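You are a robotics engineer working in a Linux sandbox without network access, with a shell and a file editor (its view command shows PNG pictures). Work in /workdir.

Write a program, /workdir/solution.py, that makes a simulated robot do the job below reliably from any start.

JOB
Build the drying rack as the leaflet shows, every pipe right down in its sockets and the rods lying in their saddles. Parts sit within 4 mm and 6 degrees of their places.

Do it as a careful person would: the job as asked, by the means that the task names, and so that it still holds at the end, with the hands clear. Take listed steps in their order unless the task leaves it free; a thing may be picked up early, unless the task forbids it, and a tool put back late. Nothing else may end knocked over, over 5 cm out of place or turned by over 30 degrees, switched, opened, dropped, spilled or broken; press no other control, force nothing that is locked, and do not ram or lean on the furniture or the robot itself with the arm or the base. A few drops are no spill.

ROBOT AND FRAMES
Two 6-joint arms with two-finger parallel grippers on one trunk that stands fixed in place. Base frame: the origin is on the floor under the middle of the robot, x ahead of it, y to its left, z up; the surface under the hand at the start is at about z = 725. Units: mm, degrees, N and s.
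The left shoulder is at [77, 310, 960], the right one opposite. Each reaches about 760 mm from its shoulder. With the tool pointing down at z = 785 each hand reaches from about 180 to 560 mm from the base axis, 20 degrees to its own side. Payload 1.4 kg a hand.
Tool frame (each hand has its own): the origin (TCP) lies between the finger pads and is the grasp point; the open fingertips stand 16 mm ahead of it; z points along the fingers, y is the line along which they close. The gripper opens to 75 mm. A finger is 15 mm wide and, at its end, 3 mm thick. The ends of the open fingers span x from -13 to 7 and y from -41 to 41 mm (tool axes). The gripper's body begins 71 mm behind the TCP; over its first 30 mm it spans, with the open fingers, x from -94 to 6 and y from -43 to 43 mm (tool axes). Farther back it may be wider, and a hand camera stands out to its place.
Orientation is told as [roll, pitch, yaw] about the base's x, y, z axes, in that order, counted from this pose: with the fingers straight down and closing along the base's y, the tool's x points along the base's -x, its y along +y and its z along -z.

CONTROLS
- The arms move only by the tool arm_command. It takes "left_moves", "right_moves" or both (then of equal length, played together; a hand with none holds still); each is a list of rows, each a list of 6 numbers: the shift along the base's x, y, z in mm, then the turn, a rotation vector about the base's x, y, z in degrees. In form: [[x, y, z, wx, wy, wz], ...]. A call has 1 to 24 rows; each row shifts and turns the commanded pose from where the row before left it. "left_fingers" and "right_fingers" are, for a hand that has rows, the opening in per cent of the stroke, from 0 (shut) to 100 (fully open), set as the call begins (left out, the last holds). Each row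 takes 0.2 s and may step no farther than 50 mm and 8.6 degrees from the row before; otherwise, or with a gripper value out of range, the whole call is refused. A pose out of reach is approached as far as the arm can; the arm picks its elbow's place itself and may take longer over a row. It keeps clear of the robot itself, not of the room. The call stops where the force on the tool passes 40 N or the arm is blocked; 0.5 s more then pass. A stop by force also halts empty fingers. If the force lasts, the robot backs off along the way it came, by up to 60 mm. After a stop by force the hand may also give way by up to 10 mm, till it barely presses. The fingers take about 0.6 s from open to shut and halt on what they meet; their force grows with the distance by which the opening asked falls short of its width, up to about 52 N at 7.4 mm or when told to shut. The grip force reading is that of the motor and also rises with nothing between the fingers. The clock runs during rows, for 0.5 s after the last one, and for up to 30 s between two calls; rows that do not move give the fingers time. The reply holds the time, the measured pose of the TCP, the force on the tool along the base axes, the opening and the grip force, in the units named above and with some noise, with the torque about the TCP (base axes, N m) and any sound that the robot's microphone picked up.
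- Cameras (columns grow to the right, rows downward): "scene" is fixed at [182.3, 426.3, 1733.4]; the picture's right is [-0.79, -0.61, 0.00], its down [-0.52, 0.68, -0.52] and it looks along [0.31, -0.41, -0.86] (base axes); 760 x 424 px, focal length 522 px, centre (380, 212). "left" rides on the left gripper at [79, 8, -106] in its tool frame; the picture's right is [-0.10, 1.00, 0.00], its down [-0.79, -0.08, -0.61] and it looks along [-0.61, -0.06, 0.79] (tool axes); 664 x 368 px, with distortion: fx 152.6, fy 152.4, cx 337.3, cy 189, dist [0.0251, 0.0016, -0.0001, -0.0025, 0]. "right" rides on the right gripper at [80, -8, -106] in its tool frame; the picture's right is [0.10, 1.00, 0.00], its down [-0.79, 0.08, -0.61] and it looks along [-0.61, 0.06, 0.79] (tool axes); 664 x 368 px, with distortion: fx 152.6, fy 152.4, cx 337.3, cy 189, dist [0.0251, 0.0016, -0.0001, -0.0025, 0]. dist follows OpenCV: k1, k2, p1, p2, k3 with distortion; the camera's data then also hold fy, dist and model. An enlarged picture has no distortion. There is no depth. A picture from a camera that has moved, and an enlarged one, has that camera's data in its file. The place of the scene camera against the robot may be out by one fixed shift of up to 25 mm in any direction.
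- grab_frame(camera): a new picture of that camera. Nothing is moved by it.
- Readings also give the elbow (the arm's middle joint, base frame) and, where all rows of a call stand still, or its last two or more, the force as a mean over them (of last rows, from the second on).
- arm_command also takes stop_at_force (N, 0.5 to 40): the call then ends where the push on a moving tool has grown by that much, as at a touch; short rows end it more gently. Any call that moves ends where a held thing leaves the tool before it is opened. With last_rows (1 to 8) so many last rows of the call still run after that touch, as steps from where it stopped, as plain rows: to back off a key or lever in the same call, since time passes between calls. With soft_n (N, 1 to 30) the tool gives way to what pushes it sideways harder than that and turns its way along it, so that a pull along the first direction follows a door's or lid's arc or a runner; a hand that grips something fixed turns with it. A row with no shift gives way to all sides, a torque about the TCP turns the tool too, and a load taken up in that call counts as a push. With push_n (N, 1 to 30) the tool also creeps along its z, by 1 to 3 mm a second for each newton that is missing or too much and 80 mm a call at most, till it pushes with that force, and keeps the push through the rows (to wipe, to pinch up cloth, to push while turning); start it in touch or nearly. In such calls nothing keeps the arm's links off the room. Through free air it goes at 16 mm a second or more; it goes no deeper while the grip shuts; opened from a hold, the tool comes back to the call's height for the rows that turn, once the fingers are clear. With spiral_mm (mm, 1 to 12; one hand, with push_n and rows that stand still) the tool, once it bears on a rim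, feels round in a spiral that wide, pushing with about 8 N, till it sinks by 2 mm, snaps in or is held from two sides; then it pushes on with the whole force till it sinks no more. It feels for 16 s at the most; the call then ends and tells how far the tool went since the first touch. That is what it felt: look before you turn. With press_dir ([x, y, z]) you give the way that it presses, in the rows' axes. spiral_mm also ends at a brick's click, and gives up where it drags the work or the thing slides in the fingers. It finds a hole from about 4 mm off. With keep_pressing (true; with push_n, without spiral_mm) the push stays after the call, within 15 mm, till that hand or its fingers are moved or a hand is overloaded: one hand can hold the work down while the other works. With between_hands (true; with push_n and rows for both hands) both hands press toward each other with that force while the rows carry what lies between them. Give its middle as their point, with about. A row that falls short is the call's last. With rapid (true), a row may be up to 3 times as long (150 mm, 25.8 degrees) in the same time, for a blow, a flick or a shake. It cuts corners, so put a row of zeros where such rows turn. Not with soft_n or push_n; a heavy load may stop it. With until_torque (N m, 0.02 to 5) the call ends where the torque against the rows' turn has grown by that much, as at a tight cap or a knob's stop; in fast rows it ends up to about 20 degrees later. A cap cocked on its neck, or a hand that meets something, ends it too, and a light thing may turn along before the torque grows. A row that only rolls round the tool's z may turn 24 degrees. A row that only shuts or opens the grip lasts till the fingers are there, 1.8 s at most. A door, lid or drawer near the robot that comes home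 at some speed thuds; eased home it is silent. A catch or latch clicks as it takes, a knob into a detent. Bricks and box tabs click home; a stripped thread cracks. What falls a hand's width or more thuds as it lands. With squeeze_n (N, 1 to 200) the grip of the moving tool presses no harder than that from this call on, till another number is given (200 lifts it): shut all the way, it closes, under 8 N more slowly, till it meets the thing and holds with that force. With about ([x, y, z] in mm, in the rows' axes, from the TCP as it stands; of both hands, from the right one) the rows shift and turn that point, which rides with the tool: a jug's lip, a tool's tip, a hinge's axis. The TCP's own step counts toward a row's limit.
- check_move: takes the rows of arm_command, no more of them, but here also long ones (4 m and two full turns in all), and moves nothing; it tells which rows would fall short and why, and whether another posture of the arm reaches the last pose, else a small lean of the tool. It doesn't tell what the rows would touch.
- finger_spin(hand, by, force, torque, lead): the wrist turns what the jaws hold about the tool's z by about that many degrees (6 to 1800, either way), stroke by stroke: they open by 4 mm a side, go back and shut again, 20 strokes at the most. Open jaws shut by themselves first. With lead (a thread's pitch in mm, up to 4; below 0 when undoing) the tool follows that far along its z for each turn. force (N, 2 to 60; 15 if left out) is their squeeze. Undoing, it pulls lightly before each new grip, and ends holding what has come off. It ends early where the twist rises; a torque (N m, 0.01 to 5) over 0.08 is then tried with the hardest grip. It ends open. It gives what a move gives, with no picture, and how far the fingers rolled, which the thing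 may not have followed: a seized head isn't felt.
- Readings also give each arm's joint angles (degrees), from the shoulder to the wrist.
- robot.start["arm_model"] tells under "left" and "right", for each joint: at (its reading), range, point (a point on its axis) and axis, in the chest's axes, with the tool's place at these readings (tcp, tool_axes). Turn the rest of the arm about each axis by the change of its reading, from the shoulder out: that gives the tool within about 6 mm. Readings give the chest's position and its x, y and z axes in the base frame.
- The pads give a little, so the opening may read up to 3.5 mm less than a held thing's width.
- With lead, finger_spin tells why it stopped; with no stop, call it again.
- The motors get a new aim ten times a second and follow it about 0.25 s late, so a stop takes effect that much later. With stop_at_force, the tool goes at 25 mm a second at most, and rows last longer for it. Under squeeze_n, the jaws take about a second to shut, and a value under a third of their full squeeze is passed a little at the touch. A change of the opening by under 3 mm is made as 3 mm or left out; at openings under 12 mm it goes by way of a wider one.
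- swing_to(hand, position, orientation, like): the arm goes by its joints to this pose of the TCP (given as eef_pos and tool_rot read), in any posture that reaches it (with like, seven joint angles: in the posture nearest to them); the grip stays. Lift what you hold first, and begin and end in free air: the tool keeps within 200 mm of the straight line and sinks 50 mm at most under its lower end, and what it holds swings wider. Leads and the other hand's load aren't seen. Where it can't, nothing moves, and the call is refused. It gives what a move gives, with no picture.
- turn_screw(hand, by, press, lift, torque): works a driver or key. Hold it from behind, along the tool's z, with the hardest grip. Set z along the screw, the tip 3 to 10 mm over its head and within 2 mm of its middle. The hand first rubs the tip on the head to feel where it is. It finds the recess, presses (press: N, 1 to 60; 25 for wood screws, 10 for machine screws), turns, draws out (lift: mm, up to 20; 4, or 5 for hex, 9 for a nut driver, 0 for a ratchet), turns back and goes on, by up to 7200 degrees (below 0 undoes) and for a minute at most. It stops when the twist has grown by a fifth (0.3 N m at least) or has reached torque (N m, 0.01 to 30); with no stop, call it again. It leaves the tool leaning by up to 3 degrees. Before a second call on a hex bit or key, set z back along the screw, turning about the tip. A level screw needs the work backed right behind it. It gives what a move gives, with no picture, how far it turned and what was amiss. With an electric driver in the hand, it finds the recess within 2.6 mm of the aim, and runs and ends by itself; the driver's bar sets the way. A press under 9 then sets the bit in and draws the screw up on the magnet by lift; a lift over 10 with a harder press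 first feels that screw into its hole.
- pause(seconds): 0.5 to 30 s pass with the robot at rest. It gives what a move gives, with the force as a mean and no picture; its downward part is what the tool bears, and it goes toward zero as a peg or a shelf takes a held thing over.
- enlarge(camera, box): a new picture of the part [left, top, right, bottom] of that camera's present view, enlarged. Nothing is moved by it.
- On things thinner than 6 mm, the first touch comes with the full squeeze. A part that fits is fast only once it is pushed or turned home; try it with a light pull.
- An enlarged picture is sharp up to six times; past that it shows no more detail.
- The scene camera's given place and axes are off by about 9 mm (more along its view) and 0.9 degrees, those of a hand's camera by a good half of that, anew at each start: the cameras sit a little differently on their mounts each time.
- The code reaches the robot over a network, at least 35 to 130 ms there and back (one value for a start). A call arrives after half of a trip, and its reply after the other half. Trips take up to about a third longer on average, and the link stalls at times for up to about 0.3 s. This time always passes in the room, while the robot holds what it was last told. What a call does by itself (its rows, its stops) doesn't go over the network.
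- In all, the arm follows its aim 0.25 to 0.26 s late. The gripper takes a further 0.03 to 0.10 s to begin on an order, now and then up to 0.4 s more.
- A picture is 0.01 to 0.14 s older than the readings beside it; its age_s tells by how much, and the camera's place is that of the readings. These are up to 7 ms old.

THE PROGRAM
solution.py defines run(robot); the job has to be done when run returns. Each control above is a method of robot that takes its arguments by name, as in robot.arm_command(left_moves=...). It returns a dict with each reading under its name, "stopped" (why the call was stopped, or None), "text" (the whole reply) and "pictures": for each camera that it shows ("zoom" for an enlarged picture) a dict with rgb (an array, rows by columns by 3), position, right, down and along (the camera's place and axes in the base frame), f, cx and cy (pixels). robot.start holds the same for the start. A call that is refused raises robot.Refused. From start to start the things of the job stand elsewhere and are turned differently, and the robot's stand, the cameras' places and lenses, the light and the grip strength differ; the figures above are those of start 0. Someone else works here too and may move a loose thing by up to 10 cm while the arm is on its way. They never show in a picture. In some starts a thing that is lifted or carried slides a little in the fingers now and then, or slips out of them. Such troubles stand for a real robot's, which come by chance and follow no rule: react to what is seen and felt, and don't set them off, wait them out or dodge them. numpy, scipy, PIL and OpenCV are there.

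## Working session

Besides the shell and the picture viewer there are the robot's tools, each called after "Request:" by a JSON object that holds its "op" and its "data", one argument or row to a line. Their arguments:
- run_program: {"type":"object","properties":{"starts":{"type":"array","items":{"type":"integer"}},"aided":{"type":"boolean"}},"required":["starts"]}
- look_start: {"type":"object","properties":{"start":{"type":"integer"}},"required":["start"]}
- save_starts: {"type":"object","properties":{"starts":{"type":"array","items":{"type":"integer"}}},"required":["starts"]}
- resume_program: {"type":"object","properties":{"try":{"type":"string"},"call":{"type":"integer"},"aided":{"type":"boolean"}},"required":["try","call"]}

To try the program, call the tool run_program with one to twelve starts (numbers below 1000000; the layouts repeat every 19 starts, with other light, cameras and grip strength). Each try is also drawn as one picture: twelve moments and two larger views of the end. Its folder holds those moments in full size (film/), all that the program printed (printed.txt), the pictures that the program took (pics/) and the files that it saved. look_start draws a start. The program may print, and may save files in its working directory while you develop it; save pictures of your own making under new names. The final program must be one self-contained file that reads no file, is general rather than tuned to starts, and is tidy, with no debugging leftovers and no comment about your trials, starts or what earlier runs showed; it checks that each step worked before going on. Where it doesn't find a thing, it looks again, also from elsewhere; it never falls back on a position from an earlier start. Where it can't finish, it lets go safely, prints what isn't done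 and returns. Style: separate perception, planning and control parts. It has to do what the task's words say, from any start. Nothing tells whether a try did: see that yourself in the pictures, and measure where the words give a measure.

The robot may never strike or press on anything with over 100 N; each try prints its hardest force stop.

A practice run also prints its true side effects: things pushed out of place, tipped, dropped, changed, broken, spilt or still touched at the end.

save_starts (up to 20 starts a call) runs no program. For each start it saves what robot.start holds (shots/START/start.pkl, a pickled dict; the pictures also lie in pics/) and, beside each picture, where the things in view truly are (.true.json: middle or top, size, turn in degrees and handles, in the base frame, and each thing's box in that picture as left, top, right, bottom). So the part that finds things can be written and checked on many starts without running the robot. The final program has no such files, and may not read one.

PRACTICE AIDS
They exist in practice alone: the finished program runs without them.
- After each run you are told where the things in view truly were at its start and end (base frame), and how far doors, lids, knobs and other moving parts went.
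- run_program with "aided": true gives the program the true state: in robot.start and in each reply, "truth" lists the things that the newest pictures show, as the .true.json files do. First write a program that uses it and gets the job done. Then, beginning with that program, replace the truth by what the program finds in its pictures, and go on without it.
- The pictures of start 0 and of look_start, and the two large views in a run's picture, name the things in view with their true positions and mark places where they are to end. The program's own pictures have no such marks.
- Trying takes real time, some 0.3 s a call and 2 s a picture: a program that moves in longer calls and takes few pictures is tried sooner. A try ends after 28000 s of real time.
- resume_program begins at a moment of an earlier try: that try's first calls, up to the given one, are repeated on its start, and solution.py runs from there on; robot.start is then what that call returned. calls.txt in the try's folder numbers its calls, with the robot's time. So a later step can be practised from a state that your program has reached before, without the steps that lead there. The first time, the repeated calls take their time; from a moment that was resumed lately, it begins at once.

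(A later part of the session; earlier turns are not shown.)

```bash
cd /workdir && cat src/a_geom.py src/b_shapes.py src/c_parts.py src/d_kin.py
```

```text
import copy
import functools
import itertools

import numpy as np
import cv2
from scipy.spatial import ConvexHull

cv2.setNumThreads(1)

# ======================================================================================
# Geometry.  Poses are 4x4 matrices, lengths mm, angles radians unless a name says deg.
# ======================================================================================

DEG = np.pi / 180
EX, EY, EZ = np.eye(3)


def unit(v):
    return v / np.maximum(np.linalg.norm(v, axis=-1, keepdims=True), 1e-12)


def rot(v):
    """Rotation matrix of a rotation vector."""
    return cv2.Rodrigues(np.asarray(v, float))[0]


def rotvec(R):
    """Rotation vector of a rotation matrix."""
    v = 0.5 * np.array([R[2, 1] - R[1, 2], R[0, 2] - R[2, 0], R[1, 0] - R[0, 1]])
    s, c = np.linalg.norm(v), 0.5 * (np.trace(R) - 1)
    if s < 1e-4 and c < 0:
        return cv2.Rodrigues(np.ascontiguousarray(R))[0].ravel()
    return v * (np.arctan2(s, c) / s) if s > 1e-9 else v


def pose(p=(0, 0, 0), R=None):
    T = np.eye(4)
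    T[:3, 3] = p
    if R is not None:
        T[:3, :3] = R
    return T


def flat_pose(x, y, z, yaw):
    return pose((x, y, z), rot(EZ * yaw))


def yaw_of(T):
    return np.arctan2(T[1, 0], T[0, 0])


def inv(T):
    return pose(-T[:3, :3].T @ T[:3, 3], T[:3, :3].T)


def apply(T, P):
    return np.asarray(P) @ T[:3, :3].T + T[:3, 3]


def shifted(T, d):
    return pose(T[:3, 3] + d, T[:3, :3])


def nudged(T, x):
    """T shifted by x[:3] and turned about its own origin by x[3:], both in the outer axes."""
    return pose(T[:3, 3] + x[:3], rot(x[3:]) @ T[:3, :3])


def difference(A, B):
    """The nudge that takes B to A."""
    return np.r_[A[:3, 3] - B[:3, 3], rotvec(A[:3, :3] @ B[:3, :3].T)]


def blend(A, B, t):
    return nudged(A, difference(B, A) * t)


def orthonormal(M):
    U, _, V = np.linalg.svd(M)
    return U @ V


def cross(a, b):
    return np.stack([a[..., 1] * b[..., 2] - a[..., 2] * b[..., 1], a[..., 2] * b[..., 0] - a[..., 0] * b[..., 2],
                     a[..., 0] * b[..., 1] - a[..., 1] * b[..., 0]], -1)


def turn_between(a, b):
    """The smallest rotation vector that takes direction a to direction b."""
    v = cross(unit(a), unit(b))
    return unit(v) * np.arctan2(np.linalg.norm(v), unit(a) @ unit(b))


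def wrap(angle, period=2 * np.pi):
    return (angle + period / 2) % period - period / 2


# ======================================================================================
# Shapes: solids that give their visible edges, hide what lies behind them, and tell distances.
# An edge sample is a row [point, tangent, direction into the solid's face, bright]; bright is 1 if that
# side is the brighter, and 2 if besides it darkens toward the edge, which then seems to lie further in.
# ======================================================================================

def line_samples(a, b, inward, bright, step):
    n = max(int(np.linalg.norm(b - a) / step), 1)
    t = (np.arange(n)[:, None] + 0.5) / n
    return np.hstack([a + t * (b - a), np.tile(np.r_[unit(b - a), inward, bright], (n, 1))])


def ring_samples(centre, u, v, radius, bright, step, sign=1):
    n = int(np.clip(2 * np.pi * radius / step, 12, 90))
    t = np.arange(n)[:, None] * (2 * np.pi / n)
    out = np.cos(t) * u + np.sin(t) * v
    return np.hstack([centre + radius * out, np.cos(t) * v - np.sin(t) * u, -sign * out, np.full((n, 1), bright)])


class Tube:
    """A cylinder from a to b. ends names the outer rims to be seen, bores gives the bore radius at each end."""

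    def __init__(self, a, b, radius, ends=(True, True), bores=(0, 0), sides=True, bright=0):
        self.a, self.b, self.radius, self.bright = np.array(a, float), np.array(b, float), radius, bright
        self.ends, self.bores, self.sides = ends, bores, sides
        self.length = np.linalg.norm(self.b - self.a)
        self.axis = (self.b - self.a) / self.length
        self.u = unit(cross(self.axis, EX if abs(self.axis[0]) < 0.9 else EY))
        self.v = cross(self.axis, self.u)
        side = radius * np.hypot(self.u, self.v)
        self.low, self.high = np.minimum(self.a, self.b) - side, np.maximum(self.a, self.b) + side

    def edges(self, eye, step):
        out = []
        height = (eye - self.a) @ self.axis
        radial = eye - self.a - height * self.axis
        far = np.linalg.norm(radial)
        if self.sides and far > self.radius * 1.05:
            c = self.radius / far
            for s in (-1, 1):
                n = c * radial / far + s * np.sqrt(1 - c * c) * cross(self.axis, radial / far)
                out.append(line_samples(self.a + self.radius * n, self.b + self.radius * n, -n, self.bright, step))
        for centre, seen, bore, facing in zip((self.a, self.b), self.ends, self.bores,
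                                              (height < -3, height > self.length + 3)):
            if seen:
                ring = ring_samples(centre, self.u, self.v, self.radius, self.bright, step)
                out.append(ring if facing else ring[((eye - ring[:, :3]) * ring[:, 6:9]).sum(1) < 0])
            if bore and facing:
                out.append(ring_samples(centre, self.u, self.v, bore, 1, step, -1))
        return out

    def hides(self, eye, P, margin):
        o, d = eye - self.a, P - eye
        oh, dh = o @ self.axis, d @ self.axis
        dh = np.where(np.abs(dh) < 1e-9, 1e-9, dh)
        t0, t1 = (-margin - oh) / dh, (self.length + margin - oh) / dh
        A = np.maximum((d * d).sum(1) - dh * dh, 1e-9)
        B = d @ o - oh * dh
        disc = B * B - A * (o @ o - oh * oh - (self.radius + margin) ** 2)
        root = np.sqrt(np.maximum(disc, 0))
        enter = np.maximum(np.maximum(np.minimum(t0, t1), (-B - root) / A), 0)
        leave = np.minimum(np.minimum(np.maximum(t0, t1), (-B + root) / A), 1)
        return (disc > 0) & (enter < leave)

    def distance(self, P):
        h = (P - self.a) @ self.axis
        r = np.linalg.norm(P - self.a - h[:, None] * self.axis, axis=1) - self.radius
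        h = np.abs(h - self.length / 2) - self.length / 2
        return np.hypot(np.maximum(r, 0), np.maximum(h, 0)) + np.minimum(np.maximum(r, h), 0)


class Box:
    """An axis-parallel box; of its edges only those of the top face are used, if seen is set."""

    def __init__(self, low, high, seen=True):
        self.low, self.high, self.seen = np.array(low, float), np.array(high, float), seen

    def edges(self, eye, step):
        if not self.seen:
            return []
        (x0, y0, _), (x1, y1, z) = self.low, self.high
        corners = np.array([[x0, y0, z], [x1, y0, z], [x1, y1, z], [x0, y1, z]])
        return [line_samples(corners[i], corners[(i + 1) % 4], inward, 0, step * (3 if x1 - x0 > 50 else 1))
                for i, inward in enumerate((EY, -EX, -EY, EX))]

    def hides(self, eye, P, margin):
        d = P - eye
        d = np.where(np.abs(d) < 1e-9, 1e-9, d)
        t0, t1 = (self.low - margin - eye) / d, (self.high + margin - eye) / d
        return np.maximum(np.minimum(t0, t1).max(1), 0) < np.minimum(np.maximum(t0, t1).min(1), 1)

    def distance(self, P):
        d = np.maximum(self.low - P, P - self.high)
        return np.linalg.norm(np.maximum(d, 0), axis=1) + np.minimum(d.max(1), 0)


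class Ball:
    def __init__(self, centre, radius):
        self.centre, self.radius = np.array(centre, float), radius
        self.low, self.high = self.centre - radius, self.centre + radius

    def edges(self, eye, step):
        far = np.linalg.norm(eye - self.centre)
        w = (eye - self.centre) / far
        u = unit(cross(w, np.array([0.3, 0.9, 0.1])))
        c = min(self.radius / far, 0.99)
        middle, radius = self.centre + w * self.radius * c, self.radius * np.sqrt(1 - c * c)
        return [ring_samples(middle, u, cross(w, u), radius, 0, step)]

    def hides(self, eye, P, margin):
        d = P - eye
        t = np.clip(d @ (self.centre - eye) / (d * d).sum(1), 0, 1)
        return np.linalg.norm(eye + t[:, None] * d - self.centre, axis=1) < self.radius + margin

    def distance(self, P):
        return np.linalg.norm(P - self.centre, axis=1) - self.radius


class Hull:
    """The convex hull of some points; it has no edges of its own."""

    def __init__(self, points):
        self.planes = np.unique(ConvexHull(points).equations.round(6), axis=0)
        self.low, self.high = np.min(points, 0), np.max(points, 0)

    def edges(self, eye, step):
        return []

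    def hides(self, eye, P, margin):
        along = (P - eye) @ self.planes[:, :3].T
        along = np.where(np.abs(along) < 1e-9, 1e-9, along)
        t = (margin - self.planes[:, 3] - self.planes[:, :3] @ eye) / along
        return np.where(along < 0, t, 0).max(1) < np.where(along > 0, t, 1).min(1).clip(max=1)

    def distance(self, P):
        return (P @ self.planes[:, :3].T + self.planes[:, 3]).max(1)


class Outline:
    """A chain of edges round something dark that lies toward the point inside; it has no body."""

    def __init__(self, points, inside):
        self.points, self.inside = np.array(points, float), np.array(inside, float)
        self.low, self.high = self.points.min(0), self.points.max(0)

    def edges(self, eye, step):
        return [line_samples(a, b, unit((a + b) / 2 - self.inside), 1, step)
                for a, b in zip(self.points, self.points[1:])]

    def hides(self, eye, P, margin):
        return np.zeros(len(P), bool)


class Shape:
    """A set of solids in one frame, within the box from low to high."""

    def __init__(self, *solids):
        self.solids = solids
        self.low, self.high = np.min([s.low for s in solids], 0), np.max([s.high for s in solids], 0)
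        self.corners = np.array(np.meshgrid(*zip(self.low, self.high))).reshape(3, -1).T
        self.box = Box(self.low, self.high)

    def hides(self, eye, P, margin=-0.4):
        hidden = self.box.hides(eye, P, margin)
        if hidden.any():
            hidden[hidden] = np.any([s.hides(eye, P[hidden], margin) for s in self.solids], axis=0)
        return hidden

    def edges(self, eye, step):
        rows = [e for s in self.solids for e in s.edges(eye, step)]
        if not rows:
            return np.zeros((0, 10))
        rows = np.vstack(rows)
        return rows[~self.hides(eye, rows[:, :3])]

    def distance(self, P):
        return np.min([s.distance(P) for s in self.solids], axis=0)


# ======================================================================================
# The kit and the gripper.  Every loose part has its origin in its middle and z along the
# cylinder by which it is gripped; a rail's x points up, toward its saddles.
# ======================================================================================

TABLE = 725.0
BOARD = 20.0                      # thickness of the base board, on which the long pipes bottom out
SOCKET = 20.0                     # depth of every socket
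CORNER_X, CORNER_Y = 120.0, 80.0  # the base's sockets, from its middle
PIPE_R, BORE_R, HUB_R, ROD_R, CAP_R = 10.65, 7.7, 14.58, 7.0, 10.4
RAIL_AXIS = 22.0                  # height of a rail's bar over its feet
SADDLE_Y, SADDLE_UP = 40.0, 20.0  # a seated rod's axis, from the middle of a rail's bar
LEVEL = pose(R=np.array([EZ, EY, -EX]).T)   # lays a part's z along x, with its own x up


# Colours, as ranges of the brightness against the picture's white and of the logarithm of red over blue.
WHITE, GREY = ((0.55, 9), (-0.45, 0.45)), ((0.05, 0.7), (-0.8, 0.4))
WOOD, TEAL = ((0.2, 9), (0.35, 9)), ((0, 9), (-9, 0))


class Rest:
    """A stable pose on a level surface, the turn about the vertical after which it repeats, and what holds it so."""

    def __init__(self, T, period, holder=None):
        self.T, self.period, self.holder = T, period, holder


class Kind:
    """A sort of part. colours are those of its middle and of any end caps; its first rest is the one in which the kit is
    laid out; spots are the places along z to grip it at, and twins the turns after which it looks the same."""

    def __init__(self, name, shape, colours, radius, half, rests, spots, spins):
        self.name, self.shape, self.colours, self.radius, self.half = name, shape, colours, radius, half
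        self.rests, self.spots, self.spins = rests, spots, spins
        self.twins = np.array([pose(R=rot(EZ * spin * DEG) @ rot(EX * flip)) for flip in (0, np.pi)
                               for spin in (range(0, 360, 10) if spins else [0])])
        tubes = [s for s in shape.solids if isinstance(s, Tube)]
        self.balls = np.array([(*p, s.radius, 10) for s in tubes for p in np.linspace(s.a, s.b, int(s.length / 14) + 2)])


def pipe_kind(name, length, colour):
    h = length / 2
    shape = Shape(Tube((0, 0, -h), (0, 0, h), PIPE_R, bores=(BORE_R, BORE_R), bright=colour is WHITE))
    rests = [Rest(pose((0, 0, h + 12)), 0), Rest(pose((0, 0, h)), 0), Rest(shifted(LEVEL, EZ * PIPE_R), np.pi)]
    return Kind(name, shape, [colour], PIPE_R, h, rests, (h - 14, h - 22, h - 32, 0), True)


def rail_kind(name, tee):
    solids = [Tube((0, 0, -53.3), (0, 0, 53.3), PIPE_R, (False, False), bright=tee)]
    for s in (-1, 1):
        z = s * CORNER_Y
        solids.append(Tube((0, 0, z), (0, 0, s * 53.3), 13.25, (False, True), bright=tee))
        if tee:
            solids.append(Tube((-RAIL_AXIS, 0, z), (RAIL_AXIS, 0, z), HUB_R, bores=(11, 11), bright=1))
        else:
            solids += [Tube((-RAIL_AXIS, 0, z), (0, 0, z), HUB_R, (True, False), (11, 0)), Ball((0, 0, z), 15)]
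        for wall in (s * SADDLE_Y - 11.1, s * SADDLE_Y + 8.7):
            solids.append(Box((11, -7.3, wall), (28, 7.3, wall + 2.4)))
    on_side = shifted(LEVEL @ pose(R=rot(EZ * np.pi / 2)), EZ * HUB_R)
    rests = [Rest(shifted(LEVEL, EZ * RAIL_AXIS), np.pi), Rest(on_side, 2 * np.pi)]
    return Kind(name, Shape(*solids), [WHITE if tee else GREY], PIPE_R, CORNER_Y + HUB_R, rests, (0, 15), False)


def rod_kind():
    solids = [Tube((0, 0, -131), (0, 0, 131), ROD_R, (False, False), bright=2)]
    for s in (-1, 1):
        solids += [Tube((0, 0, s * 131), (0, 0, s * 138.5), CAP_R),
                   Tube((0, 0, s * 138.5), (0, 0, s * 142), 7.6, (False, True), sides=False)]
    cradle = Shape(Box((-23, -22, -76), (-16, 22, 76)), *[Box((-23, -22, z - 7), (2, 22, z + 7)) for z in (-62, 62)])
    rests = [Rest(shifted(LEVEL, EZ * 23), np.pi, cradle), Rest(shifted(LEVEL, EZ * CAP_R), np.pi)]
    return Kind("rod", Shape(*solids), [WOOD, TEAL], ROD_R, 142.0, rests, (0, 20, 35, 90), True)


def base_shape():
    solids = [Box((-149.2, -109.2, 0), (149.2, 109.2, BOARD))]
    for x in (-CORNER_X, CORNER_X):
        for y in (-CORNER_Y, CORNER_Y):
            solids += [Tube((x, y, BOARD), (x, y, 23.3), 25.05, (False, True), sides=False, bright=1),
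                       Tube((x, y, 23.3), (x, y, BOARD + SOCKET), HUB_R, (False, True), (0, 10.8), bright=1)]
    return Shape(*solids)


LONG, SHORT = pipe_kind("long pipe", 115, WHITE), pipe_kind("short pipe", 85, GREY)
TEE, ELBOW, ROD = rail_kind("tee rail", 1), rail_kind("elbow rail", 0), rod_kind()
KIT = {LONG: 4, SHORT: 4, TEE: 2, ELBOW: 2, ROD: 4}
BASE = base_shape()
# The block on whose pegs the pipes come: each pipe's kind and pose, the block alone, and the block with them all.
PEGS = [(kind, pose((x, y, 12 + kind.half))) for kind, xs in ((LONG, (30, 90)), (SHORT, (-90, -30)))
        for x in xs for y in (-28, 28)]
BLOCK = Shape(Box((-114.7, -49.7, 0), (114.7, 49.7, 12)))
FULL_BLOCK = Shape(*BLOCK.solids, *[Tube(T[:3, 3] - EZ * kind.half, T[:3, 3] + EZ * kind.half, PIPE_R, bores=(0, BORE_R),
                                         bright=kind is LONG) for kind, T in PEGS])
TRUNK = Shape(Box((-200, -400, 0), (125, 400, 930)))
# Kept out of: the low wall by the table's right end, and the leaning leaflet and the stores behind the kit.
WALL = Shape(Box((-400, -400, 0), (1200, 0, 1180)))
BACK = Shape(Hull([(x, y, TABLE + z) for x, z in ((0, 0), (170, 260), (500, 260), (500, 0)) for y in (-900, 900)]))
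WORK_AREA = np.array([(150, -700), (800, 700)])

STROKE = 75.0


def finger_outline(width):
    """The fingers' silhouette as the hand's own camera sees it, in the tool frame."""
    corners = [(-40.7, 0, -30), (-24.2, 0, -3), (-7.8, 0, 17.9), (4.7, 0, 17.9), (4.7, 2.5, 17.9), (5.5, 7, -11),
               (5.5, 21.1, -45)]
    return Shape(*[Outline([(x, s * (width / 2 + y + 0.43), z) for x, y, z in corners], (0, s * (width / 2 + 3), -15))
                   for s in (-1, 1)])


def gripper_shape(width, with_camera):
    """What of the gripper hides things from a camera."""
    tip = [(-8, 0, 18), (5, 0, 18), (5, 3, 18), (-29, 0, -11), (6, 0, -11), (6, 7, -11), (-29, 7, -11)]
    root = tip[3:] + [(6, 0, -72), (6, 27, -58), (6, 27, -72), (-62, 0, -72), (-62, 27, -72)]
    solids = [Hull([(x, s * (width / 2 + y), z) for x, y, z in piece]) for s in (-1, 1) for piece in (tip, root)]
    solids += [Box((-94, -45, -101), (6, 45, -63)), Tube((-43, 0, -100), (-43, 0, -200), 33)]
    return Shape(*solids, *[Ball((86, 0, -115), 22), Tube((0, 0, -120), (80, 0, -120), 8)] * with_camera)


def arm_shape(joints):
    """The links between the joints' points."""
    return Shape(*[Tube(a, b, 34) for a, b in zip(joints[1:4], joints[2:5])], *[Ball(p, 46) for p in joints[1:5]])


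def gripper_balls(width, side):
    """Balls [x, y, z, radius, room wanted] that fill the fingers, the body and the camera, in the tool frame."""
    rows = [(16, (-6.5, -1.5, 3.5), 1.8), (8, (-13, -5, 3), 2.3), (-2, (-21, -9, 2.5), 3.0), (-14, (-27, -13, 1), 4.3),
            (-30, (-33, -17, -2), 7.5), (-50, (-42, -24, -6), 11.5)]
    balls = [(x, s * (width / 2 + r), z, r, 2.5 + r / 2) for z, xs, r in rows for x in xs for s in (-1, 1)]
    balls += [(x, y, -84, 19, 12) for x in (-76, -44, -12) for y in (-27, 0, 27)]
    balls += [(x, y, z, 8, 12) for x in (-87, -1) for y in (-38, 38) for z in (-74, -94)]
    balls += [(-43, 0, z, 36, 12) for z in (-125, -160, -195)]
    lens = 8 if side == "left" else -8
    balls += [(86, lens, -115, 19, 10), (60, lens * 0.7, -120, 9, 10), (38, lens * 0.4, -122, 9, 10), (16, 0, -125, 9, 10)]
    return np.array(balls, float)


class Place:
    """Where a part belongs, in the base's frame: its pose, the points at which it enters what carries it,
    the places of those carriers (None is the base), and how deep it goes in."""

    def __init__(self, kind, T, mouths, carriers, depth):
        self.kind, self.T, self.mouths, self.carriers, self.depth = kind, T, np.array(mouths, float), carriers, depth
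        self.part, self.home, self.play = None, T, (4.0 if kind is ROD else 2.0, 2.0)


def rack_steps():
    """The leaflet's steps, each a list of places."""
    xs, ys = (-CORNER_X, CORNER_X), (-CORNER_Y, CORNER_Y)
    steps, floor, rails = [], BOARD, {x: None for x in xs}
    for pipe, rail in ((LONG, TEE), (SHORT, ELBOW)):
        top = floor + 2 * pipe.half
        bar = top - SOCKET + RAIL_AXIS
        pipes = {(x, y): Place(pipe, pose((x, y, floor + pipe.half)), [(x, y, floor + SOCKET)], [rails[x]], SOCKET)
                 for x in xs for y in ys}
        rails = {x: Place(rail, flat_pose(x, 0, bar, np.pi / 2) @ LEVEL, [(x, y, top) for y in ys],
                          [pipes[x, y] for y in ys], SOCKET) for x in xs}
        rods = [Place(ROD, shifted(LEVEL, (0, y, bar + SADDLE_UP)), [(x, y, bar + 28) for x in xs], list(rails.values()), 15)
                for y in (-SADDLE_Y, SADDLE_Y)]
        steps += [list(pipes.values()), list(rails.values()), rods]
        floor = bar + RAIL_AXIS - SOCKET
    return steps


# ======================================================================================
# Kinematics of one arm, from the model that the robot gives.
# ======================================================================================

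TOOL_DOWN = np.diag([-1.0, 1.0, -1.0])


def read_pose(reply, side):
    roll, pitch, yaw = np.array(reply[side + "_tool_rot"]) * DEG
    return pose(reply[side + "_eef_pos"], rot(EZ * yaw) @ rot(EY * pitch) @ rot(EX * roll) @ TOOL_DOWN)


def spun(v, axis, angle):
    """Vectors v turned about unit axes by an array of angles."""
    c, s = np.cos(angle)[..., None], np.sin(angle)[..., None]
    return v * c + cross(axis + 0 * c, v + 0 * c) * s + axis * (axis * v).sum(-1, keepdims=True) * (1 - c)


def angle_about(a, b, axis):
    """The turn about axis that takes a toward b."""
    a, b = a - axis * (a * axis).sum(-1, keepdims=True), b - axis * (b * axis).sum(-1, keepdims=True)
    a, b = np.broadcast_arrays(a, b)
    return np.arctan2((cross(a, b) * axis).sum(-1), (a * b).sum(-1))


class Kinematics:
    """A base joint, three parallel joints, and two wrist joints whose axes cross."""

    def __init__(self, start, side):
        model = start["arm_model"][side]
        chest = pose(start["chest position"], np.array(start["chest axes"]).T)
        self.used = np.flatnonzero(np.linalg.norm(model["axis"], axis=1) > 0.5)
        self.q0, self.limits = np.array(model["at"])[self.used] * DEG, np.array(model["range"])[self.used] * DEG
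        self.points = apply(chest, np.array(model["point"])[self.used])
        self.axes = unit(np.array(model["axis"])[self.used] @ chest[:3, :3].T)
        self.home = chest @ pose(model["tcp"], orthonormal(np.array(model["tool_axes"]).T))
        self.wrist = self.points[5] + self.axes[5] * ((self.points[4] - self.points[5]) @ self.axes[5])

    def chain(self, q):
        """The tool's pose, and each joint's axis and point."""
        T, axes, points = np.eye(4), np.zeros((6, 3)), np.zeros((6, 3))
        for i in range(6):
            axes[i], points[i] = T[:3, :3] @ self.axes[i], apply(T, self.points[i])
            R = rot(self.axes[i] * (q[i] - self.q0[i]))
            T = T @ pose(self.points[i] - R @ self.points[i], R)
        return T @ self.home, axes, points

    def tool(self, q):
        return self.chain(q)[0]

    def jacobian(self, q):
        T, axes, points = self.chain(q)
        return np.vstack([cross(axes, T[:3, 3] - points).T, axes.T])

    def solve_many(self, T):
        """Elbow-up joint angles for an array of tool poses, and by how many mm the arm could still stretch."""
        a, p, n = self.axes, self.points, self.axes[1]
        D = T @ inv(self.home)
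        R, wrist = D[..., :3, :3], D[..., :3, :3] @ self.wrist + D[..., :3, 3]
        d1 = angle_about(self.wrist - p[0], wrist - p[0], a[0])
        wrist, last, fifth = spun(wrist - p[0], a[0], -d1) + p[0], spun(R @ a[5], a[0], -d1), spun(R @ a[4], a[0], -d1)
        axis5 = unit(cross(n + 0 * last, last)) * np.sign(cross(n, a[5]) @ a[4])
        pitch = angle_about(a[4], axis5, n)
        d5, d6 = angle_about(a[5], spun(last, n, -pitch), a[4]), angle_about(axis5, fifth, last)
        reach = wrist - spun(self.wrist - p[3], n, pitch) - p[1]
        upper, fore = p[2] - p[1], p[3] - p[2]
        lu, lf, far = np.linalg.norm(upper), np.linalg.norm(fore), np.linalg.norm(reach, axis=-1)
        bend0 = angle_about(upper, fore, n)
        d3 = np.sign(bend0) * np.arccos(np.clip((far ** 2 - lu ** 2 - lf ** 2) / (2 * lu * lf), -1, 1)) - bend0
        d2 = angle_about(upper + spun(fore, n, d3), reach, n)
        q = self.q0 + np.stack([d1, d2, d3 * (a[2] @ n), (pitch - d2 - d3) * (a[3] @ n), d5, d6], -1)
        middle = self.limits.mean(1)
        return middle + wrap(q - middle), lu + lf - far

    def solve(self, T):
        q, stretch = self.solve_many(T)
        if stretch > 2:
            q = q + np.linalg.lstsq(self.jacobian(q), difference(T, self.tool(q)), rcond=1e-6)[0]
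        return q
```

```bash
cd /workdir && cat src/e_vision.py src/f_world.py
```

```text
# ======================================================================================
# Perception 1: fitting the edges of known shapes to a picture.
# ======================================================================================

class Picture:
    """An undistorted picture with its gradients, and per edge direction the distance to the nearest edge."""

    def __init__(self, data):
        self.rgb, self.f = data["rgb"], data["f"]
        self.centre = np.array([data["cx"], data["cy"]]) - 0.5
        self.read = camera_pose(data)
        self.size = np.array(self.rgb.shape[1::-1])
        self.level = level = (self.rgb.astype(np.float32) + 6) / np.float32(np.percentile(self.rgb[::4, ::4], 98) + 6)
        self.light = cv2.GaussianBlur(level * level, (0, 0), 1.0)
        self.gx, self.gy = gradients(self.light)
        self.tone = cv2.GaussianBlur(15 * np.sqrt(level), (0, 0), 1.0)

    def project(self, V):
        """Pixels of points given in the camera's frame."""
        return self.f * V[..., :2] / np.maximum(V[..., 2:], 5) + self.centre

    def edge_points(self):
        """The pixels on edges, and for each the angle of the direction in which the picture brightens."""
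        gx, gy = gradients(self.tone)
        xx, yy, xy = (gx * gx).sum(2), (gy * gy).sum(2), (gx * gy).sum(2)
        angle, size = 0.5 * np.arctan2(2 * xy, xx - yy), np.sqrt(xx + yy)
        angle += np.pi * (gx.sum(2) * np.cos(angle) + gy.sum(2) * np.sin(angle) < 0)
        dx, dy = [(400 * size * f(angle)).astype(np.int16) for f in (np.cos, np.sin)]
        floor = 400 * max(0.13, 3.2 * float(np.median(size[::3, ::3])))
        rows, cols = np.nonzero(cv2.Canny(dx, dy, floor, 1.6 * floor, L2gradient=True))
        return np.c_[cols, rows], angle[rows, cols]

    def maps(self):
        return edge_maps(*self.edge_points, self.size)

    def edge_distance(self, uv, normal_angle, bright):
        """Distance in pixels from each point to an edge of its direction; NaN outside the picture."""
        px = np.rint(uv).astype(int)
        u, v = np.clip(px[..., 0], 0, self.size[0] - 1), np.clip(px[..., 1], 0, self.size[1] - 1)
        distance = np.minimum(self.maps[map_index(normal_angle, bright), v, u] * np.float32(0.25),
                              self.maps[map_index(normal_angle, False), v, u] * np.float32(0.25) + 1)
        return np.where((u == px[..., 0]) & (v == px[..., 1]), distance, np.nan)

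    def nearest_edge(self, uv, normal, bright, reach):
        """Offset along the normal to the best edge within reach, and that edge's quality from 0 to 1."""
        k = np.arange(-reach - 3, reach + 3.1, 0.5)
        X = (uv[:, None] + k[None, :, None] * normal[:, None]).astype(np.float32)
        gx, gy, light = [cv2.remap(g, X[..., 0], X[..., 1], cv2.INTER_CUBIC, borderMode=cv2.BORDER_REPLICATE)
                         for g in (self.gx, self.gy, self.light)]
        nx, ny = normal[:, 0, None, None], normal[:, 1, None, None]
        across, sideways = gx * nx + gy * ny, np.linalg.norm(gx * ny - gy * nx, axis=2)
        size = np.linalg.norm(across, axis=2)
        here, before, after = size[:, 6:-6], size[:, 5:-7], size[:, 7:-5]
        shading = np.maximum((across[:, 6:-6] * (across[:, :-12] + across[:, 12:])).sum(2) / (2 * here + 1e-9), 0)
        contrast = np.maximum(here - shading, 0) * 3.75 / np.maximum(light[:, 6:-6].mean(2), 1e-3) ** 0.75
        peak = (here >= before) & (here > after) & (sideways[:, 6:-6] < 0.45 * here) & (contrast > 0.09)
        quality = peak * np.where((across[:, 6:-6].sum(2) > 0) | ~bright[:, None], 1, 0.6) * contrast / (contrast + 0.2)
        k = k[6:-6]
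        best = np.arange(len(uv)), (quality * np.exp(-0.5 * (k / (0.7 * reach)) ** 2)).argmax(1)
        bend = np.minimum(before[best] - 2 * here[best] + after[best], -1e-9)
        return k[best[1]] + np.clip(0.25 * (before[best] - after[best]) / bend, -0.5, 0.5), quality[best]


def edge_maps(pixels, angles, size):
    """Quarter pixels to the nearest edge. Maps 0..15: edges that brighten toward that direction; 16..23: either way."""
    maps = []
    for k in range(16):
        near = pixels[np.abs(wrap(angles - k * np.pi / 8)) < 20 * DEG]
        blank = np.ones(size[::-1], np.uint8)
        blank[near[:, 1], near[:, 0]] = 0
        maps.append(np.minimum(cv2.distanceTransform(blank, cv2.DIST_L2, 3) * 4, 255).astype(np.uint8))
    return np.array(maps + [np.minimum(maps[k], maps[k + 8]) for k in range(8)])


def map_index(normal_angle, bright):
    k = np.rint(normal_angle * 8 / np.pi).astype(int) % 16
    return np.where(bright, k, 16 + k % 8)


def gradients(image):
    return cv2.Sobel(image, -1, 1, 0, scale=0.125), cv2.Sobel(image, -1, 0, 1, scale=0.125)


def camera_pose(data):
    return pose(data["position"], orthonormal(np.array([data["right"], data["down"], data["along"]]).T))


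def spread(shift, turn_deg):
    """The square root of a covariance of nudges, from standard deviations (scalars or one per axis)."""
    s = np.r_[np.ones(3) * shift, np.ones(3) * turn_deg * DEG]
    return np.diag(s)[:, s > 0]


def about(root, lever):
    """The same spread where its turns go about a point at lever from the frame's origin."""
    return np.vstack([root[:3] - cross(root[3:].T, np.tile(lever, (root.shape[1], 1))).T, root[3:]])


def root_of(cov):
    values, vectors = np.linalg.eigh(cov)
    keep = values > 1e-11
    return vectors[:, keep] * np.sqrt(values[keep])


class Fit:
    """Finds the pose T of a shape in a picture's camera frame.

    guess and root are the prior: a pose and the square root of the covariance of its nudges. blockers lists
    (shape, pose in the camera's frame, margin). score tells what share of the count of visible edge samples was
    matched; weakest is that share among the edges along the shape's length or among the others, whichever is less.
    """

    def __init__(self, picture, shape, guess, root, blockers=()):
        self.picture, self.shape, self.guess, self.root, self.blockers = picture, shape, guess, root, blockers
        self.T, self.z, self.score, self.weakest, self.count = guess, np.zeros(root.shape[1]), 0.0, 0.0, 0
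        self.info, self.pull, self.share = np.zeros((6, 6)), np.zeros(6), 0.0

    def visible(self, rows, border):
        """Those rows whose points lie in the picture, widened by border, and behind no blocker."""
        uv = self.picture.project(rows[:, :3])
        rows = rows[(uv > -border).all(1) & (uv < self.picture.size - 1 + border).all(1) & (rows[:, 2] > 25)]
        for shape, W, margin in self.blockers:
            if len(rows):
                back = inv(W)
                rows = rows[~shape.hides(back[:3, 3], apply(back, rows[:, :3]), margin)]
        return rows

    def good(self, least=0.4):
        return self.count >= 25 and self.score >= least and self.weakest >= least / 2

    def coloured_like(self, kind):
        facing = unit(inv(self.T)[:3, 3] * (1, 1, 0))
        for colour, along, radius in zip(kind.colours, (np.linspace(0.05, 0.7, 10), np.linspace(0.945, 0.965, 3)),
                                         (kind.radius, CAP_R)):
            skin = apply(self.T, np.r_[-along, along][:, None] * EZ * kind.half + facing * radius)
            u, v = np.rint(self.picture.project(self.visible(skin, -1))).astype(int).T
            rgb = self.picture.level[v, u]
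            right = [(low < x) & (x < high) for x, (low, high) in zip((rgb.mean(1), np.log(rgb[:, 0] / rgb[:, 2])), colour)]
            if np.all(right, axis=0).sum() <= 0.6 * len(rgb):
                return False
        return True

    def samples(self, T, border=-3, spacing=5.0):
        """Visible edge samples: points from the shape's origin in camera axes, tangents, normals, brightness;
        and what share of all its samples they are."""
        pic, eye = self.picture, inv(T)[:3, 3]
        e = self.shape.edges(eye, np.clip(spacing * np.linalg.norm(eye) / pic.f, 1.5, 6))
        E = np.hstack([apply(T, e[:, :3]), e[:, 3:6] @ T[:3, :3].T, e[:, 6:9] @ T[:3, :3].T, e[:, 9:]])
        E = self.visible(E, border)
        uv = pic.project(E[:, :3])
        tangent = unit(pic.project(E[:, :3] + 0.1 * E[:, 3:6]) - uv)
        normal = np.c_[-tangent[:, 1], tangent[:, 0]]
        normal *= np.where(((pic.project(E[:, :3] + 0.1 * E[:, 6:9]) - uv) * normal).sum(1) < 0, -1, 1)[:, None]
        return E[:, :3] - T[:3, 3], E[:, 3:6], normal, E[:, 9], len(E) / max(len(e), 1)

    def refine(self, z, reaches):
        """Gauss-Newton on the distances to nearby edges, from the prior's coordinates z."""
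        pic = self.picture
        for reach in reaches:
            T = nudged(self.guess, self.root @ z)
            P, tangent, normal, bright, share = self.samples(T)
            if len(P) < 10:
                return dict(T=T, z=z, score=0.0, count=0, share=0.0)
            V = P + T[:3, 3]
            soft = np.where(bright > 1, 1.7, 1.0)
            gap, quality = pic.nearest_edge(pic.project(V) + normal * (soft[:, None] - 1), normal, bright > 0, reach)
            slope = np.c_[normal, -(normal * V[:, :2]).sum(1) / V[:, 2]] * (pic.f / V[:, 2:])
            full = np.hstack([slope, cross(P, slope)])
            J, step = full @ self.root, np.zeros(len(z))
            for width in reach * np.array([1.0, 0.7, 0.5, 0.45, 0.45]):
                weight = quality / (1 + ((gap - J @ step) / width / soft) ** 2) ** 2 / ((0.3 * reach + 0.6) * soft) ** 2
                step = np.linalg.solve(J.T @ (J * weight[:, None]) + np.eye(len(z)), J.T @ (weight * gap) - z)
            z = z + step
        hit = np.minimum(quality / 0.5, 1) * np.exp(-0.5 * ((gap - J @ step) / (0.8 * soft)) ** 2)
        along = np.abs(tangent @ T[:3, np.argmax(self.shape.high - self.shape.low)]) > 0.9
        weakest = min([hit.mean()] + [hit[group].mean() for group in (along, ~along) if group.sum() >= 12])
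        return dict(T=nudged(self.guess, self.root @ z), z=z, score=float(hit.mean()), weakest=weakest, count=len(hit),
                    share=share, info=full.T @ (full * weight[:, None]), pull=full.T @ (weight * (gap - J @ step)))

    def candidates(self, count):
        """Distinct well-matching values of z, by an annealed random search over the prior."""
        pic, rng = self.picture, np.random.default_rng(0)
        P, _, normal, bright, _ = self.samples(self.guess, border=25)
        if len(P) < 10:
            return []
        pick = rng.permutation(len(P))[:140]
        P, bright, angle = P[pick], bright[pick] > 0, np.arctan2(normal[pick, 1], normal[pick, 0])

        def pixels(Z):
            X = Z @ self.root.T
            turned = cross(X[:, None, 3:], P[None])
            return pic.project(P + turned + 0.5 * cross(X[:, None, 3:], turned) + self.guess[:3, 3] + X[:, None, :3])

        def cost(Z, width):
            d = pic.edge_distance(pixels(Z), angle, bright)
            miss = np.where(np.isnan(d), 0.7, np.minimum(d / width, 1)).mean(1)
            return miss + 0.003 * (Z * Z).sum(1)

        n = len(self.z)
        moves = (pixels(np.eye(n) * 0.1) - pixels(np.zeros((1, n)))).reshape(n, -1) * 10 / np.sqrt(len(P))
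        axes, sizes, _ = np.linalg.svd(moves, full_matrices=False)
        width = float(np.clip(sizes[0] / 3, 4, 30))
        Z = rng.normal(size=(int(np.clip(sizes[0] * 70, 300, 2500)), n)) * 1.3 * np.where(sizes > width, 1, 0.6) @ axes.T
        while True:
            Z = Z[np.argsort(cost(Z, width))]
            best = []
            while len(Z) and len(best) < 12:
                best.append(Z[0])
                Z = Z[np.linalg.norm((Z - Z[0]) @ axes * sizes, axis=1) > max(0.7 * width, 3)]
            Z = np.array(best)
            if width <= 2.5:
                return list(Z[:count])
            width = max(width * 0.7, 2.5)
            for scale in (0.5, 0.25):
                noise = rng.normal(size=(len(Z), 25, n)) * np.minimum(scale * width / np.maximum(sizes, 1e-6), 0.6)
                noise[:, 0] = 0
                tried = Z[:, None] + noise @ axes.T
                Z = tried[np.arange(len(Z)), cost(tried.reshape(-1, n), width).reshape(len(Z), -1).argmin(1)]

    def solve(self, enough=0.62):
        """Tries the guess first, and searches the whole prior if that does not fit well enough."""
        best = self.refine(self.z, (6, 4, 2.5, 2))
        if best["score"] < enough:
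            found = [best] + [self.refine(z, (4, 2.5)) for z in self.candidates(4)]
            most = max(f["count"] for f in found) + 1
            best = max(found, key=lambda f: f["score"] * (f["count"] / most) ** 0.3 - 0.002 * f["z"] @ f["z"])
            best = self.refine(best["z"], (3, 2, 2))
        self.__dict__.update(best)
        return self


@functools.cache
def template(shape, direction):
    """A sample of the edges that a shape shows toward a direction."""
    rows = shape.edges(unit(np.array(direction) + 0.01) * 600, 3.0)
    return rows[np.linspace(0, len(rows) - 1, int(np.clip(len(rows) / 4, 60, 140))).astype(int)]


class Sweep:
    """A picture's edges cast onto a level plane, over which a shape can be slid and turned cheaply."""

    PITCH, LOW, SIZE = 2.0, np.array([-120.0, -960.0]), np.array([640, 1000])

    def __init__(self, picture, camera, height, tolerance):
        self.picture, self.camera, self.height = picture, camera, height
        uv, angle = picture.edge_points
        normal = np.c_[np.cos(angle), np.sin(angle), 0 * angle] @ camera[:3, :3].T
        rays = np.c_[uv - picture.centre, np.full(len(uv), picture.f)] @ camera[:3, :3].T
        down = unit(rays)[:, 2] < -0.3
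        at, angle = self.cast(camera[:3, 3] + rays[down], cross(normal[down], camera[:3, 2]), normal[down])
        inside = (at >= 0).all(1) & (at < self.SIZE).all(1)
        self.miss = np.minimum(edge_maps(at[inside], angle[inside], self.SIZE) * np.float32(25 * self.PITCH / tolerance), 100)
        self.miss = self.miss.astype(np.uint8)
        self.miss[:, ~self.shown(np.stack(np.meshgrid(*map(np.arange, self.SIZE)), -1))] = 70

    def point(self, cell):
        xy = self.LOW + cell * self.PITCH
        return np.concatenate([xy, np.full(xy.shape[:-1] + (1,), self.height)], -1)

    def shown(self, cells):
        V = apply(inv(self.camera), self.point(cells))
        return (np.abs(self.picture.project(V) - self.picture.size / 2) < self.picture.size / 2 - 2).all(-1) & (V[..., 2] > 5)

    def cast(self, P, tangent, inward):
        """The cells behind edge points, as seen from the camera, and the angles of the edges' normals there."""
        eye = self.camera[:3, 3]
        at, along, across = [eye[:2] + (X - eye)[:, :2] * (self.height - eye[2]) / (X - eye)[:, 2:]
                             for X in (P, P + 0.1 * tangent, P + 0.1 * inward)]
        along, across = unit(along - at), across - at
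        across -= along * (along * across).sum(1, keepdims=True)
        return np.rint((at - self.LOW) / self.PITCH).astype(int), np.arctan2(across[:, 1], across[:, 0])

    def poses(self, shape, rest, period, area, count):
        """The best-matching distinct poses of a shape that is turned like rest and then by up to period about the
        vertical, with its origin in the area (low and high corner)."""
        extent = np.abs(apply(pose(R=rest[:3, :3]), shape.corners)).max(0)
        turns = [rot(EZ * yaw) @ rest[:3, :3] for yaw in np.arange(0, period + 1e-6, 8 / extent[:2].max())]
        half = int(np.clip(4 * (self.camera[2, 3] - self.height) / extent[2], 24, 70) / self.PITCH / 2) * 2
        slides = np.stack(np.meshgrid(*[np.arange(-half, half, 2)] * 2), -1).reshape(-1, 2)
        low, high = [(np.array(corner) - self.LOW) // self.PITCH for corner in area]
        found = []
        for cell in itertools.product(*[np.arange(a + half, b + half, 2 * half, dtype=int) for a, b in zip(low, high)]):
            if self.shown(cell + slides[::7]).any():
                centre, scores = self.point(np.array(cell)), []
                for R in turns:
                    E = template(shape, tuple(np.rint(unit((self.camera[:3, 3] - centre) @ R) * 5)))
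                    at, angle = self.cast(centre + E[:, :3] @ R.T, E[:, 3:6] @ R.T, E[:, 6:9] @ R.T)
                    index = (map_index(angle, E[:, 9] > 0) * self.SIZE[1] + at[:, 1]) * self.SIZE[0] + at[:, 0]
                    scores.append(self.miss.take(index[:, None] + slides @ (1, self.SIZE[0]), mode="clip").sum(0) / len(E))
                found.append(np.c_[np.min(scores, 0), self.point(cell + slides), np.argmin(scores, 0)])
        found, poses = np.vstack(found + [np.zeros((0, 5))]), []
        found = found[np.argsort(found[:, 0])]
        while len(found) and len(poses) < count and found[0, 0] < 62:
            poses.append(pose(found[0, 1:4], turns[int(found[0, 4])]))
            found = found[shape.box.distance(apply(inv(poses[-1]), found[:, 1:4]) * 1.5) > 6]
        return poses


# ======================================================================================
# Perception 2: one Kalman filter over the arms' errors, the cameras' mounts and all poses.
# ======================================================================================

def lever_matrix(r):
    """Takes the nudge of a frame to that of a frame fixed to it at the offset r."""
    A = np.eye(6)
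    A[:3, 3:] = [[0, r[2], -r[1]], [-r[2], 0, r[0]], [r[1], -r[0], 0]]
    return A


def both(R):
    return np.kron(np.eye(2), R)


class Body:
    """Something whose pose is known, with an uncertainty, in its parent's frame."""

    def __init__(self, world, shape, T, root, parent=None, kind=None):
        self.world, self.shape, self.T, self.parent, self.kind = world, shape, T, parent, kind
        self.cells, self.seen_from, self.holder = world.add(self, root @ root.T), set(), None

    def pose(self):
        return self.parent.pose() @ self.T if self.parent else self.T

    def jacobian(self):
        H = np.zeros((6, len(self.world.cov)))
        if self.parent:
            above = self.parent.pose()
            H = lever_matrix(above[:3, :3] @ self.T[:3, 3]) @ self.parent.jacobian()
        H[:, self.cells] = both(above[:3, :3]) if self.parent else np.eye(6)
        return H

    def correct(self, x):
        self.T = nudged(self.T, x)


class Hand:
    """The true pose of a tool: the joint readings plus fixed offsets, a fixed shift that leaves the TCP nearly
    right straight ahead of the shoulder, and a rest that changes with the posture."""

    OFFSETS = np.array([0.4, 0.5, 0.4, 2.7, 1.8, 3.0]) * DEG
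    REST = spread(1.2, 0.33)

    def __init__(self, world, start, side):
        self.world, self.side, self.kin, self.parent = world, side, Kinematics(start, side), None
        self.offsets, self.shift, self.rest, self.width = np.zeros(6), np.zeros(3), np.zeros(6), STROKE
        self.q = self.kin.solve(read_pose(start, side))
        ahead = self.kin.solve(pose((450, self.kin.points[0, 1], TABLE + 40), TOOL_DOWN))
        root = np.diag(np.r_[self.OFFSETS, 2, 2, 2.5, np.diag(self.REST)])
        root[6:9, :6] = -self.kin.jacobian(ahead)[:3] * self.OFFSETS
        self.cells = world.add(self, root @ root.T)
        self.read_mount = inv(read_pose(start, side)) @ camera_pose(start["pictures"][side])
        self.camera = Body(world, None, self.read_mount, both(self.read_mount[:3, :3]) @ spread((3.3, 3.3, 9), 0.38), self)
        self.fingers = Body(world, None, np.eye(4), spread(0.1, 0.1), self)

    def pose(self, q=None):
        return nudged(shifted(self.kin.tool((self.q if q is None else q) + self.offsets), self.shift), self.rest)

    def joint_points(self, q=None):
        return self.kin.chain((self.q if q is None else q) + self.offsets)[2] + self.shift

    def joints_for(self, T):
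        """The readings at which the tool truly has the pose T."""
        return self.kin.solve(shifted(nudged(T, -self.rest), -self.shift)) - self.offsets

    def joints_for_many(self, T):
        """Roughly the same for an array of poses, and by how many mm the arm could still stretch."""
        q, stretch = self.kin.solve_many(pose(-self.shift) @ T)
        return q - self.offsets, stretch

    def jacobian(self):
        H = np.zeros((6, len(self.world.cov)))
        H[:, self.cells] = np.hstack([self.kin.jacobian(self.q + self.offsets), np.eye(6)[:, :3], np.eye(6)])
        return H

    def correct(self, x):
        self.offsets, self.shift, self.rest = self.offsets + x[:6], self.shift + x[6:9], self.rest + x[9:]

    def moved_to(self, read):
        q = self.kin.solve(read)
        keep, cells, cov = np.exp(-np.linalg.norm(q - self.q) / 0.8), self.cells[9:], self.world.cov
        self.q, self.rest = q, self.rest * keep
        cov[cells] *= keep
        cov[:, cells] *= keep
        cov[np.ix_(cells, cells)] += (1 - keep ** 2) * self.REST ** 2


class World:
    """All that is known: the hands, the cameras, and the things on the table."""

    def __init__(self, start):
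        self.nodes, self.cov, self.things, self.spare, self.holders = [], np.zeros((0, 0)), [], [], []
        self.base = self.block = None
        self.hands = {side: Hand(self, start, side) for side in ("left", "right")}
        self.cameras = {side: hand.camera for side, hand in self.hands.items()}
        self.cameras["scene"] = Body(self, None, camera_pose(start["pictures"]["scene"]), spread(15, 0.8))
        self.right_end, self.back_end = min(-455, start["right_eef_pos"][1] - 60), 0

    def read(self, reply):
        for side, hand in self.hands.items():
            hand.moved_to(read_pose(reply, side))
            hand.width = reply[side + "_width"]

    def new(self, shape, T, root, parent=None, kind=None):
        body = self.spare.pop() if self.spare else Body(self, shape, T, root)
        body.shape, body.kind, body.seen_from, body.holder = shape, kind, set(), None
        self.put(body, parent, T, root)
        self.things.append(body)
        return body

    def forget(self, body):
        self.things.remove(body)
        self.spare.append(body)

    def loose(self, kind=None):
        """The parts that are neither held nor built in."""
        return [b for b in self.things if b.kind and b.parent is None and kind in (None, b.kind)]

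    def held(self, hand):
        return next((b for b in self.things if b.parent is hand), None)

    def lacking(self, views):
        """The kinds of which the kit has more parts than have been seen from so many sides."""
        return [kind for kind, count in KIT.items()
                if sum(b.kind is kind and len(b.seen_from) >= views for b in self.things) < count]

    def doubt(self, body):
        """How body may have moved unseen in its parent's frame: slid in the jaws, rocked in its socket, or been pushed."""
        if isinstance(body.parent, Hand):
            axis = body.T[:3, 2]
            turns = np.array([np.r_[0, 0, 0, EY * 6 * DEG], np.r_[0, 0, 0, axis * (not body.kind.spins) * 6 * DEG]]).T
            slides = np.array([np.r_[axis * 7, 0, 0, 0], np.r_[cross(axis, EY) * 2.5, 0, 0, 0]]).T
            return np.hstack([slides, about(turns, -body.T[:3, 3])])
        return spread((1.5, 1.5, 2), 1.5) if body.parent else spread((9, 9, 0), (0, 0, 5))

    def fixtures(self):
        """The shapes and poses of what stands still. There is room beside and behind whatever lies on the table."""
        for body in self.things:
            if body.parent is None and len(body.seen_from) > 1:
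                corners = apply(body.pose(), body.shape.corners)
                self.right_end = min(self.right_end, corners[:, 1].min() - 58)
                self.back_end = max(self.back_end, corners[:, 0].max() + 25)
        return self.holders + [(b.holder, b.pose()) for b in self.things if b.holder] + [
            (TRUNK, np.eye(4)), (WALL, pose(EY * self.right_end)), (BACK, pose(EX * max(self.back_end, 560)))]

    def overlapped(self, kind, T):
        """Whether a part at T would lie inside something that is known."""
        P = apply(T, 0.85 * kind.balls[:, :3])
        return any((b.shape.distance(apply(inv(b.pose()), P)) < 0.4 * kind.balls[:, 3]).any() for b in self.things)

    def add(self, node, cov):
        n = len(self.cov)
        self.cov = np.pad(self.cov, (0, len(cov)))
        self.cov[n:, n:] = cov
        self.nodes.append(node)
        return np.arange(n, len(self.cov))

    @staticmethod
    def relative(frame, body):
        """The pose of body in frame (None is the room), and the Jacobian of its nudges."""
        if frame is None:
            return body.pose(), body.jacobian()
        F, B = frame.pose(), body.pose()
        return inv(F) @ B, both(F[:3, :3].T) @ (body.jacobian() - lever_matrix(B[:3, 3] - F[:3, 3]) @ frame.jacobian())

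    def prior(self, frame, body):
        T, H = self.relative(frame, body)
        return T, H @ self.cov @ H.T

    def observe(self, frame, body, T, info, pull=0):
        """Takes in that body was found at T in frame, with this information matrix and left-over gradient."""
        x = np.zeros(len(self.cov))
        for _ in range(3):
            guess, H = self.relative(frame, body)
            PH = self.cov @ H.T
            gain = PH @ np.linalg.inv(np.eye(6) + info @ H @ PH)
            step = gain @ (info @ (difference(T, guess) + H @ x) + pull) - x
            for node in self.nodes:
                node.correct(step[node.cells])
            x += step
        self.cov = self.cov - gain @ info @ PH.T
        self.cov = (self.cov + self.cov.T) / 2

    def attach(self, body, parent):
        """From now on body moves with parent."""
        T, H = self.relative(parent, body)
        rows = H @ self.cov
        rows[:, body.cells] = rows @ H.T
        self.cov[body.cells], self.cov[:, body.cells] = rows, rows.T
        body.T, body.parent = T, parent

    def loosen(self, body, root):
        self.cov[np.ix_(body.cells, body.cells)] += root @ root.T

    def put(self, body, parent, T, root):
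        """Forgets what was known of body and sets it at T in parent."""
        self.cov[body.cells], self.cov[:, body.cells] = 0, 0
        body.T, body.parent = T, parent
        self.loosen(body, root)

    def take_hold(self, hand, part):
        """The jaws have shut on a part and squared it up between them."""
        T = inv(hand.pose()) @ part.pose()
        point = T[:3, 3] - T[:3, 2] * (T[:3, 3] @ T[:3, 2])
        axis = unit(T[:3, 2] * (1, 0, 1))
        R = rot(turn_between(T[:3, 2], axis))
        T = pose(point * (1, 0, 1) + R @ (T[:3, 3] - point), R @ T[:3, :3])
        turns = [np.r_[0, 0, 0, EY * 2 * DEG], np.r_[0, 0, 0, cross(EY, axis) * 0.4 * DEG]]
        turns += [np.r_[0, 0, 0, axis * 3 * DEG]] * (not part.kind.spins)
        self.put(part, hand, T, np.hstack([spread((1.2, 0.25, 1.2), 0), about(np.array(turns).T, point - T[:3, 3])]))
        part.holder = None
```

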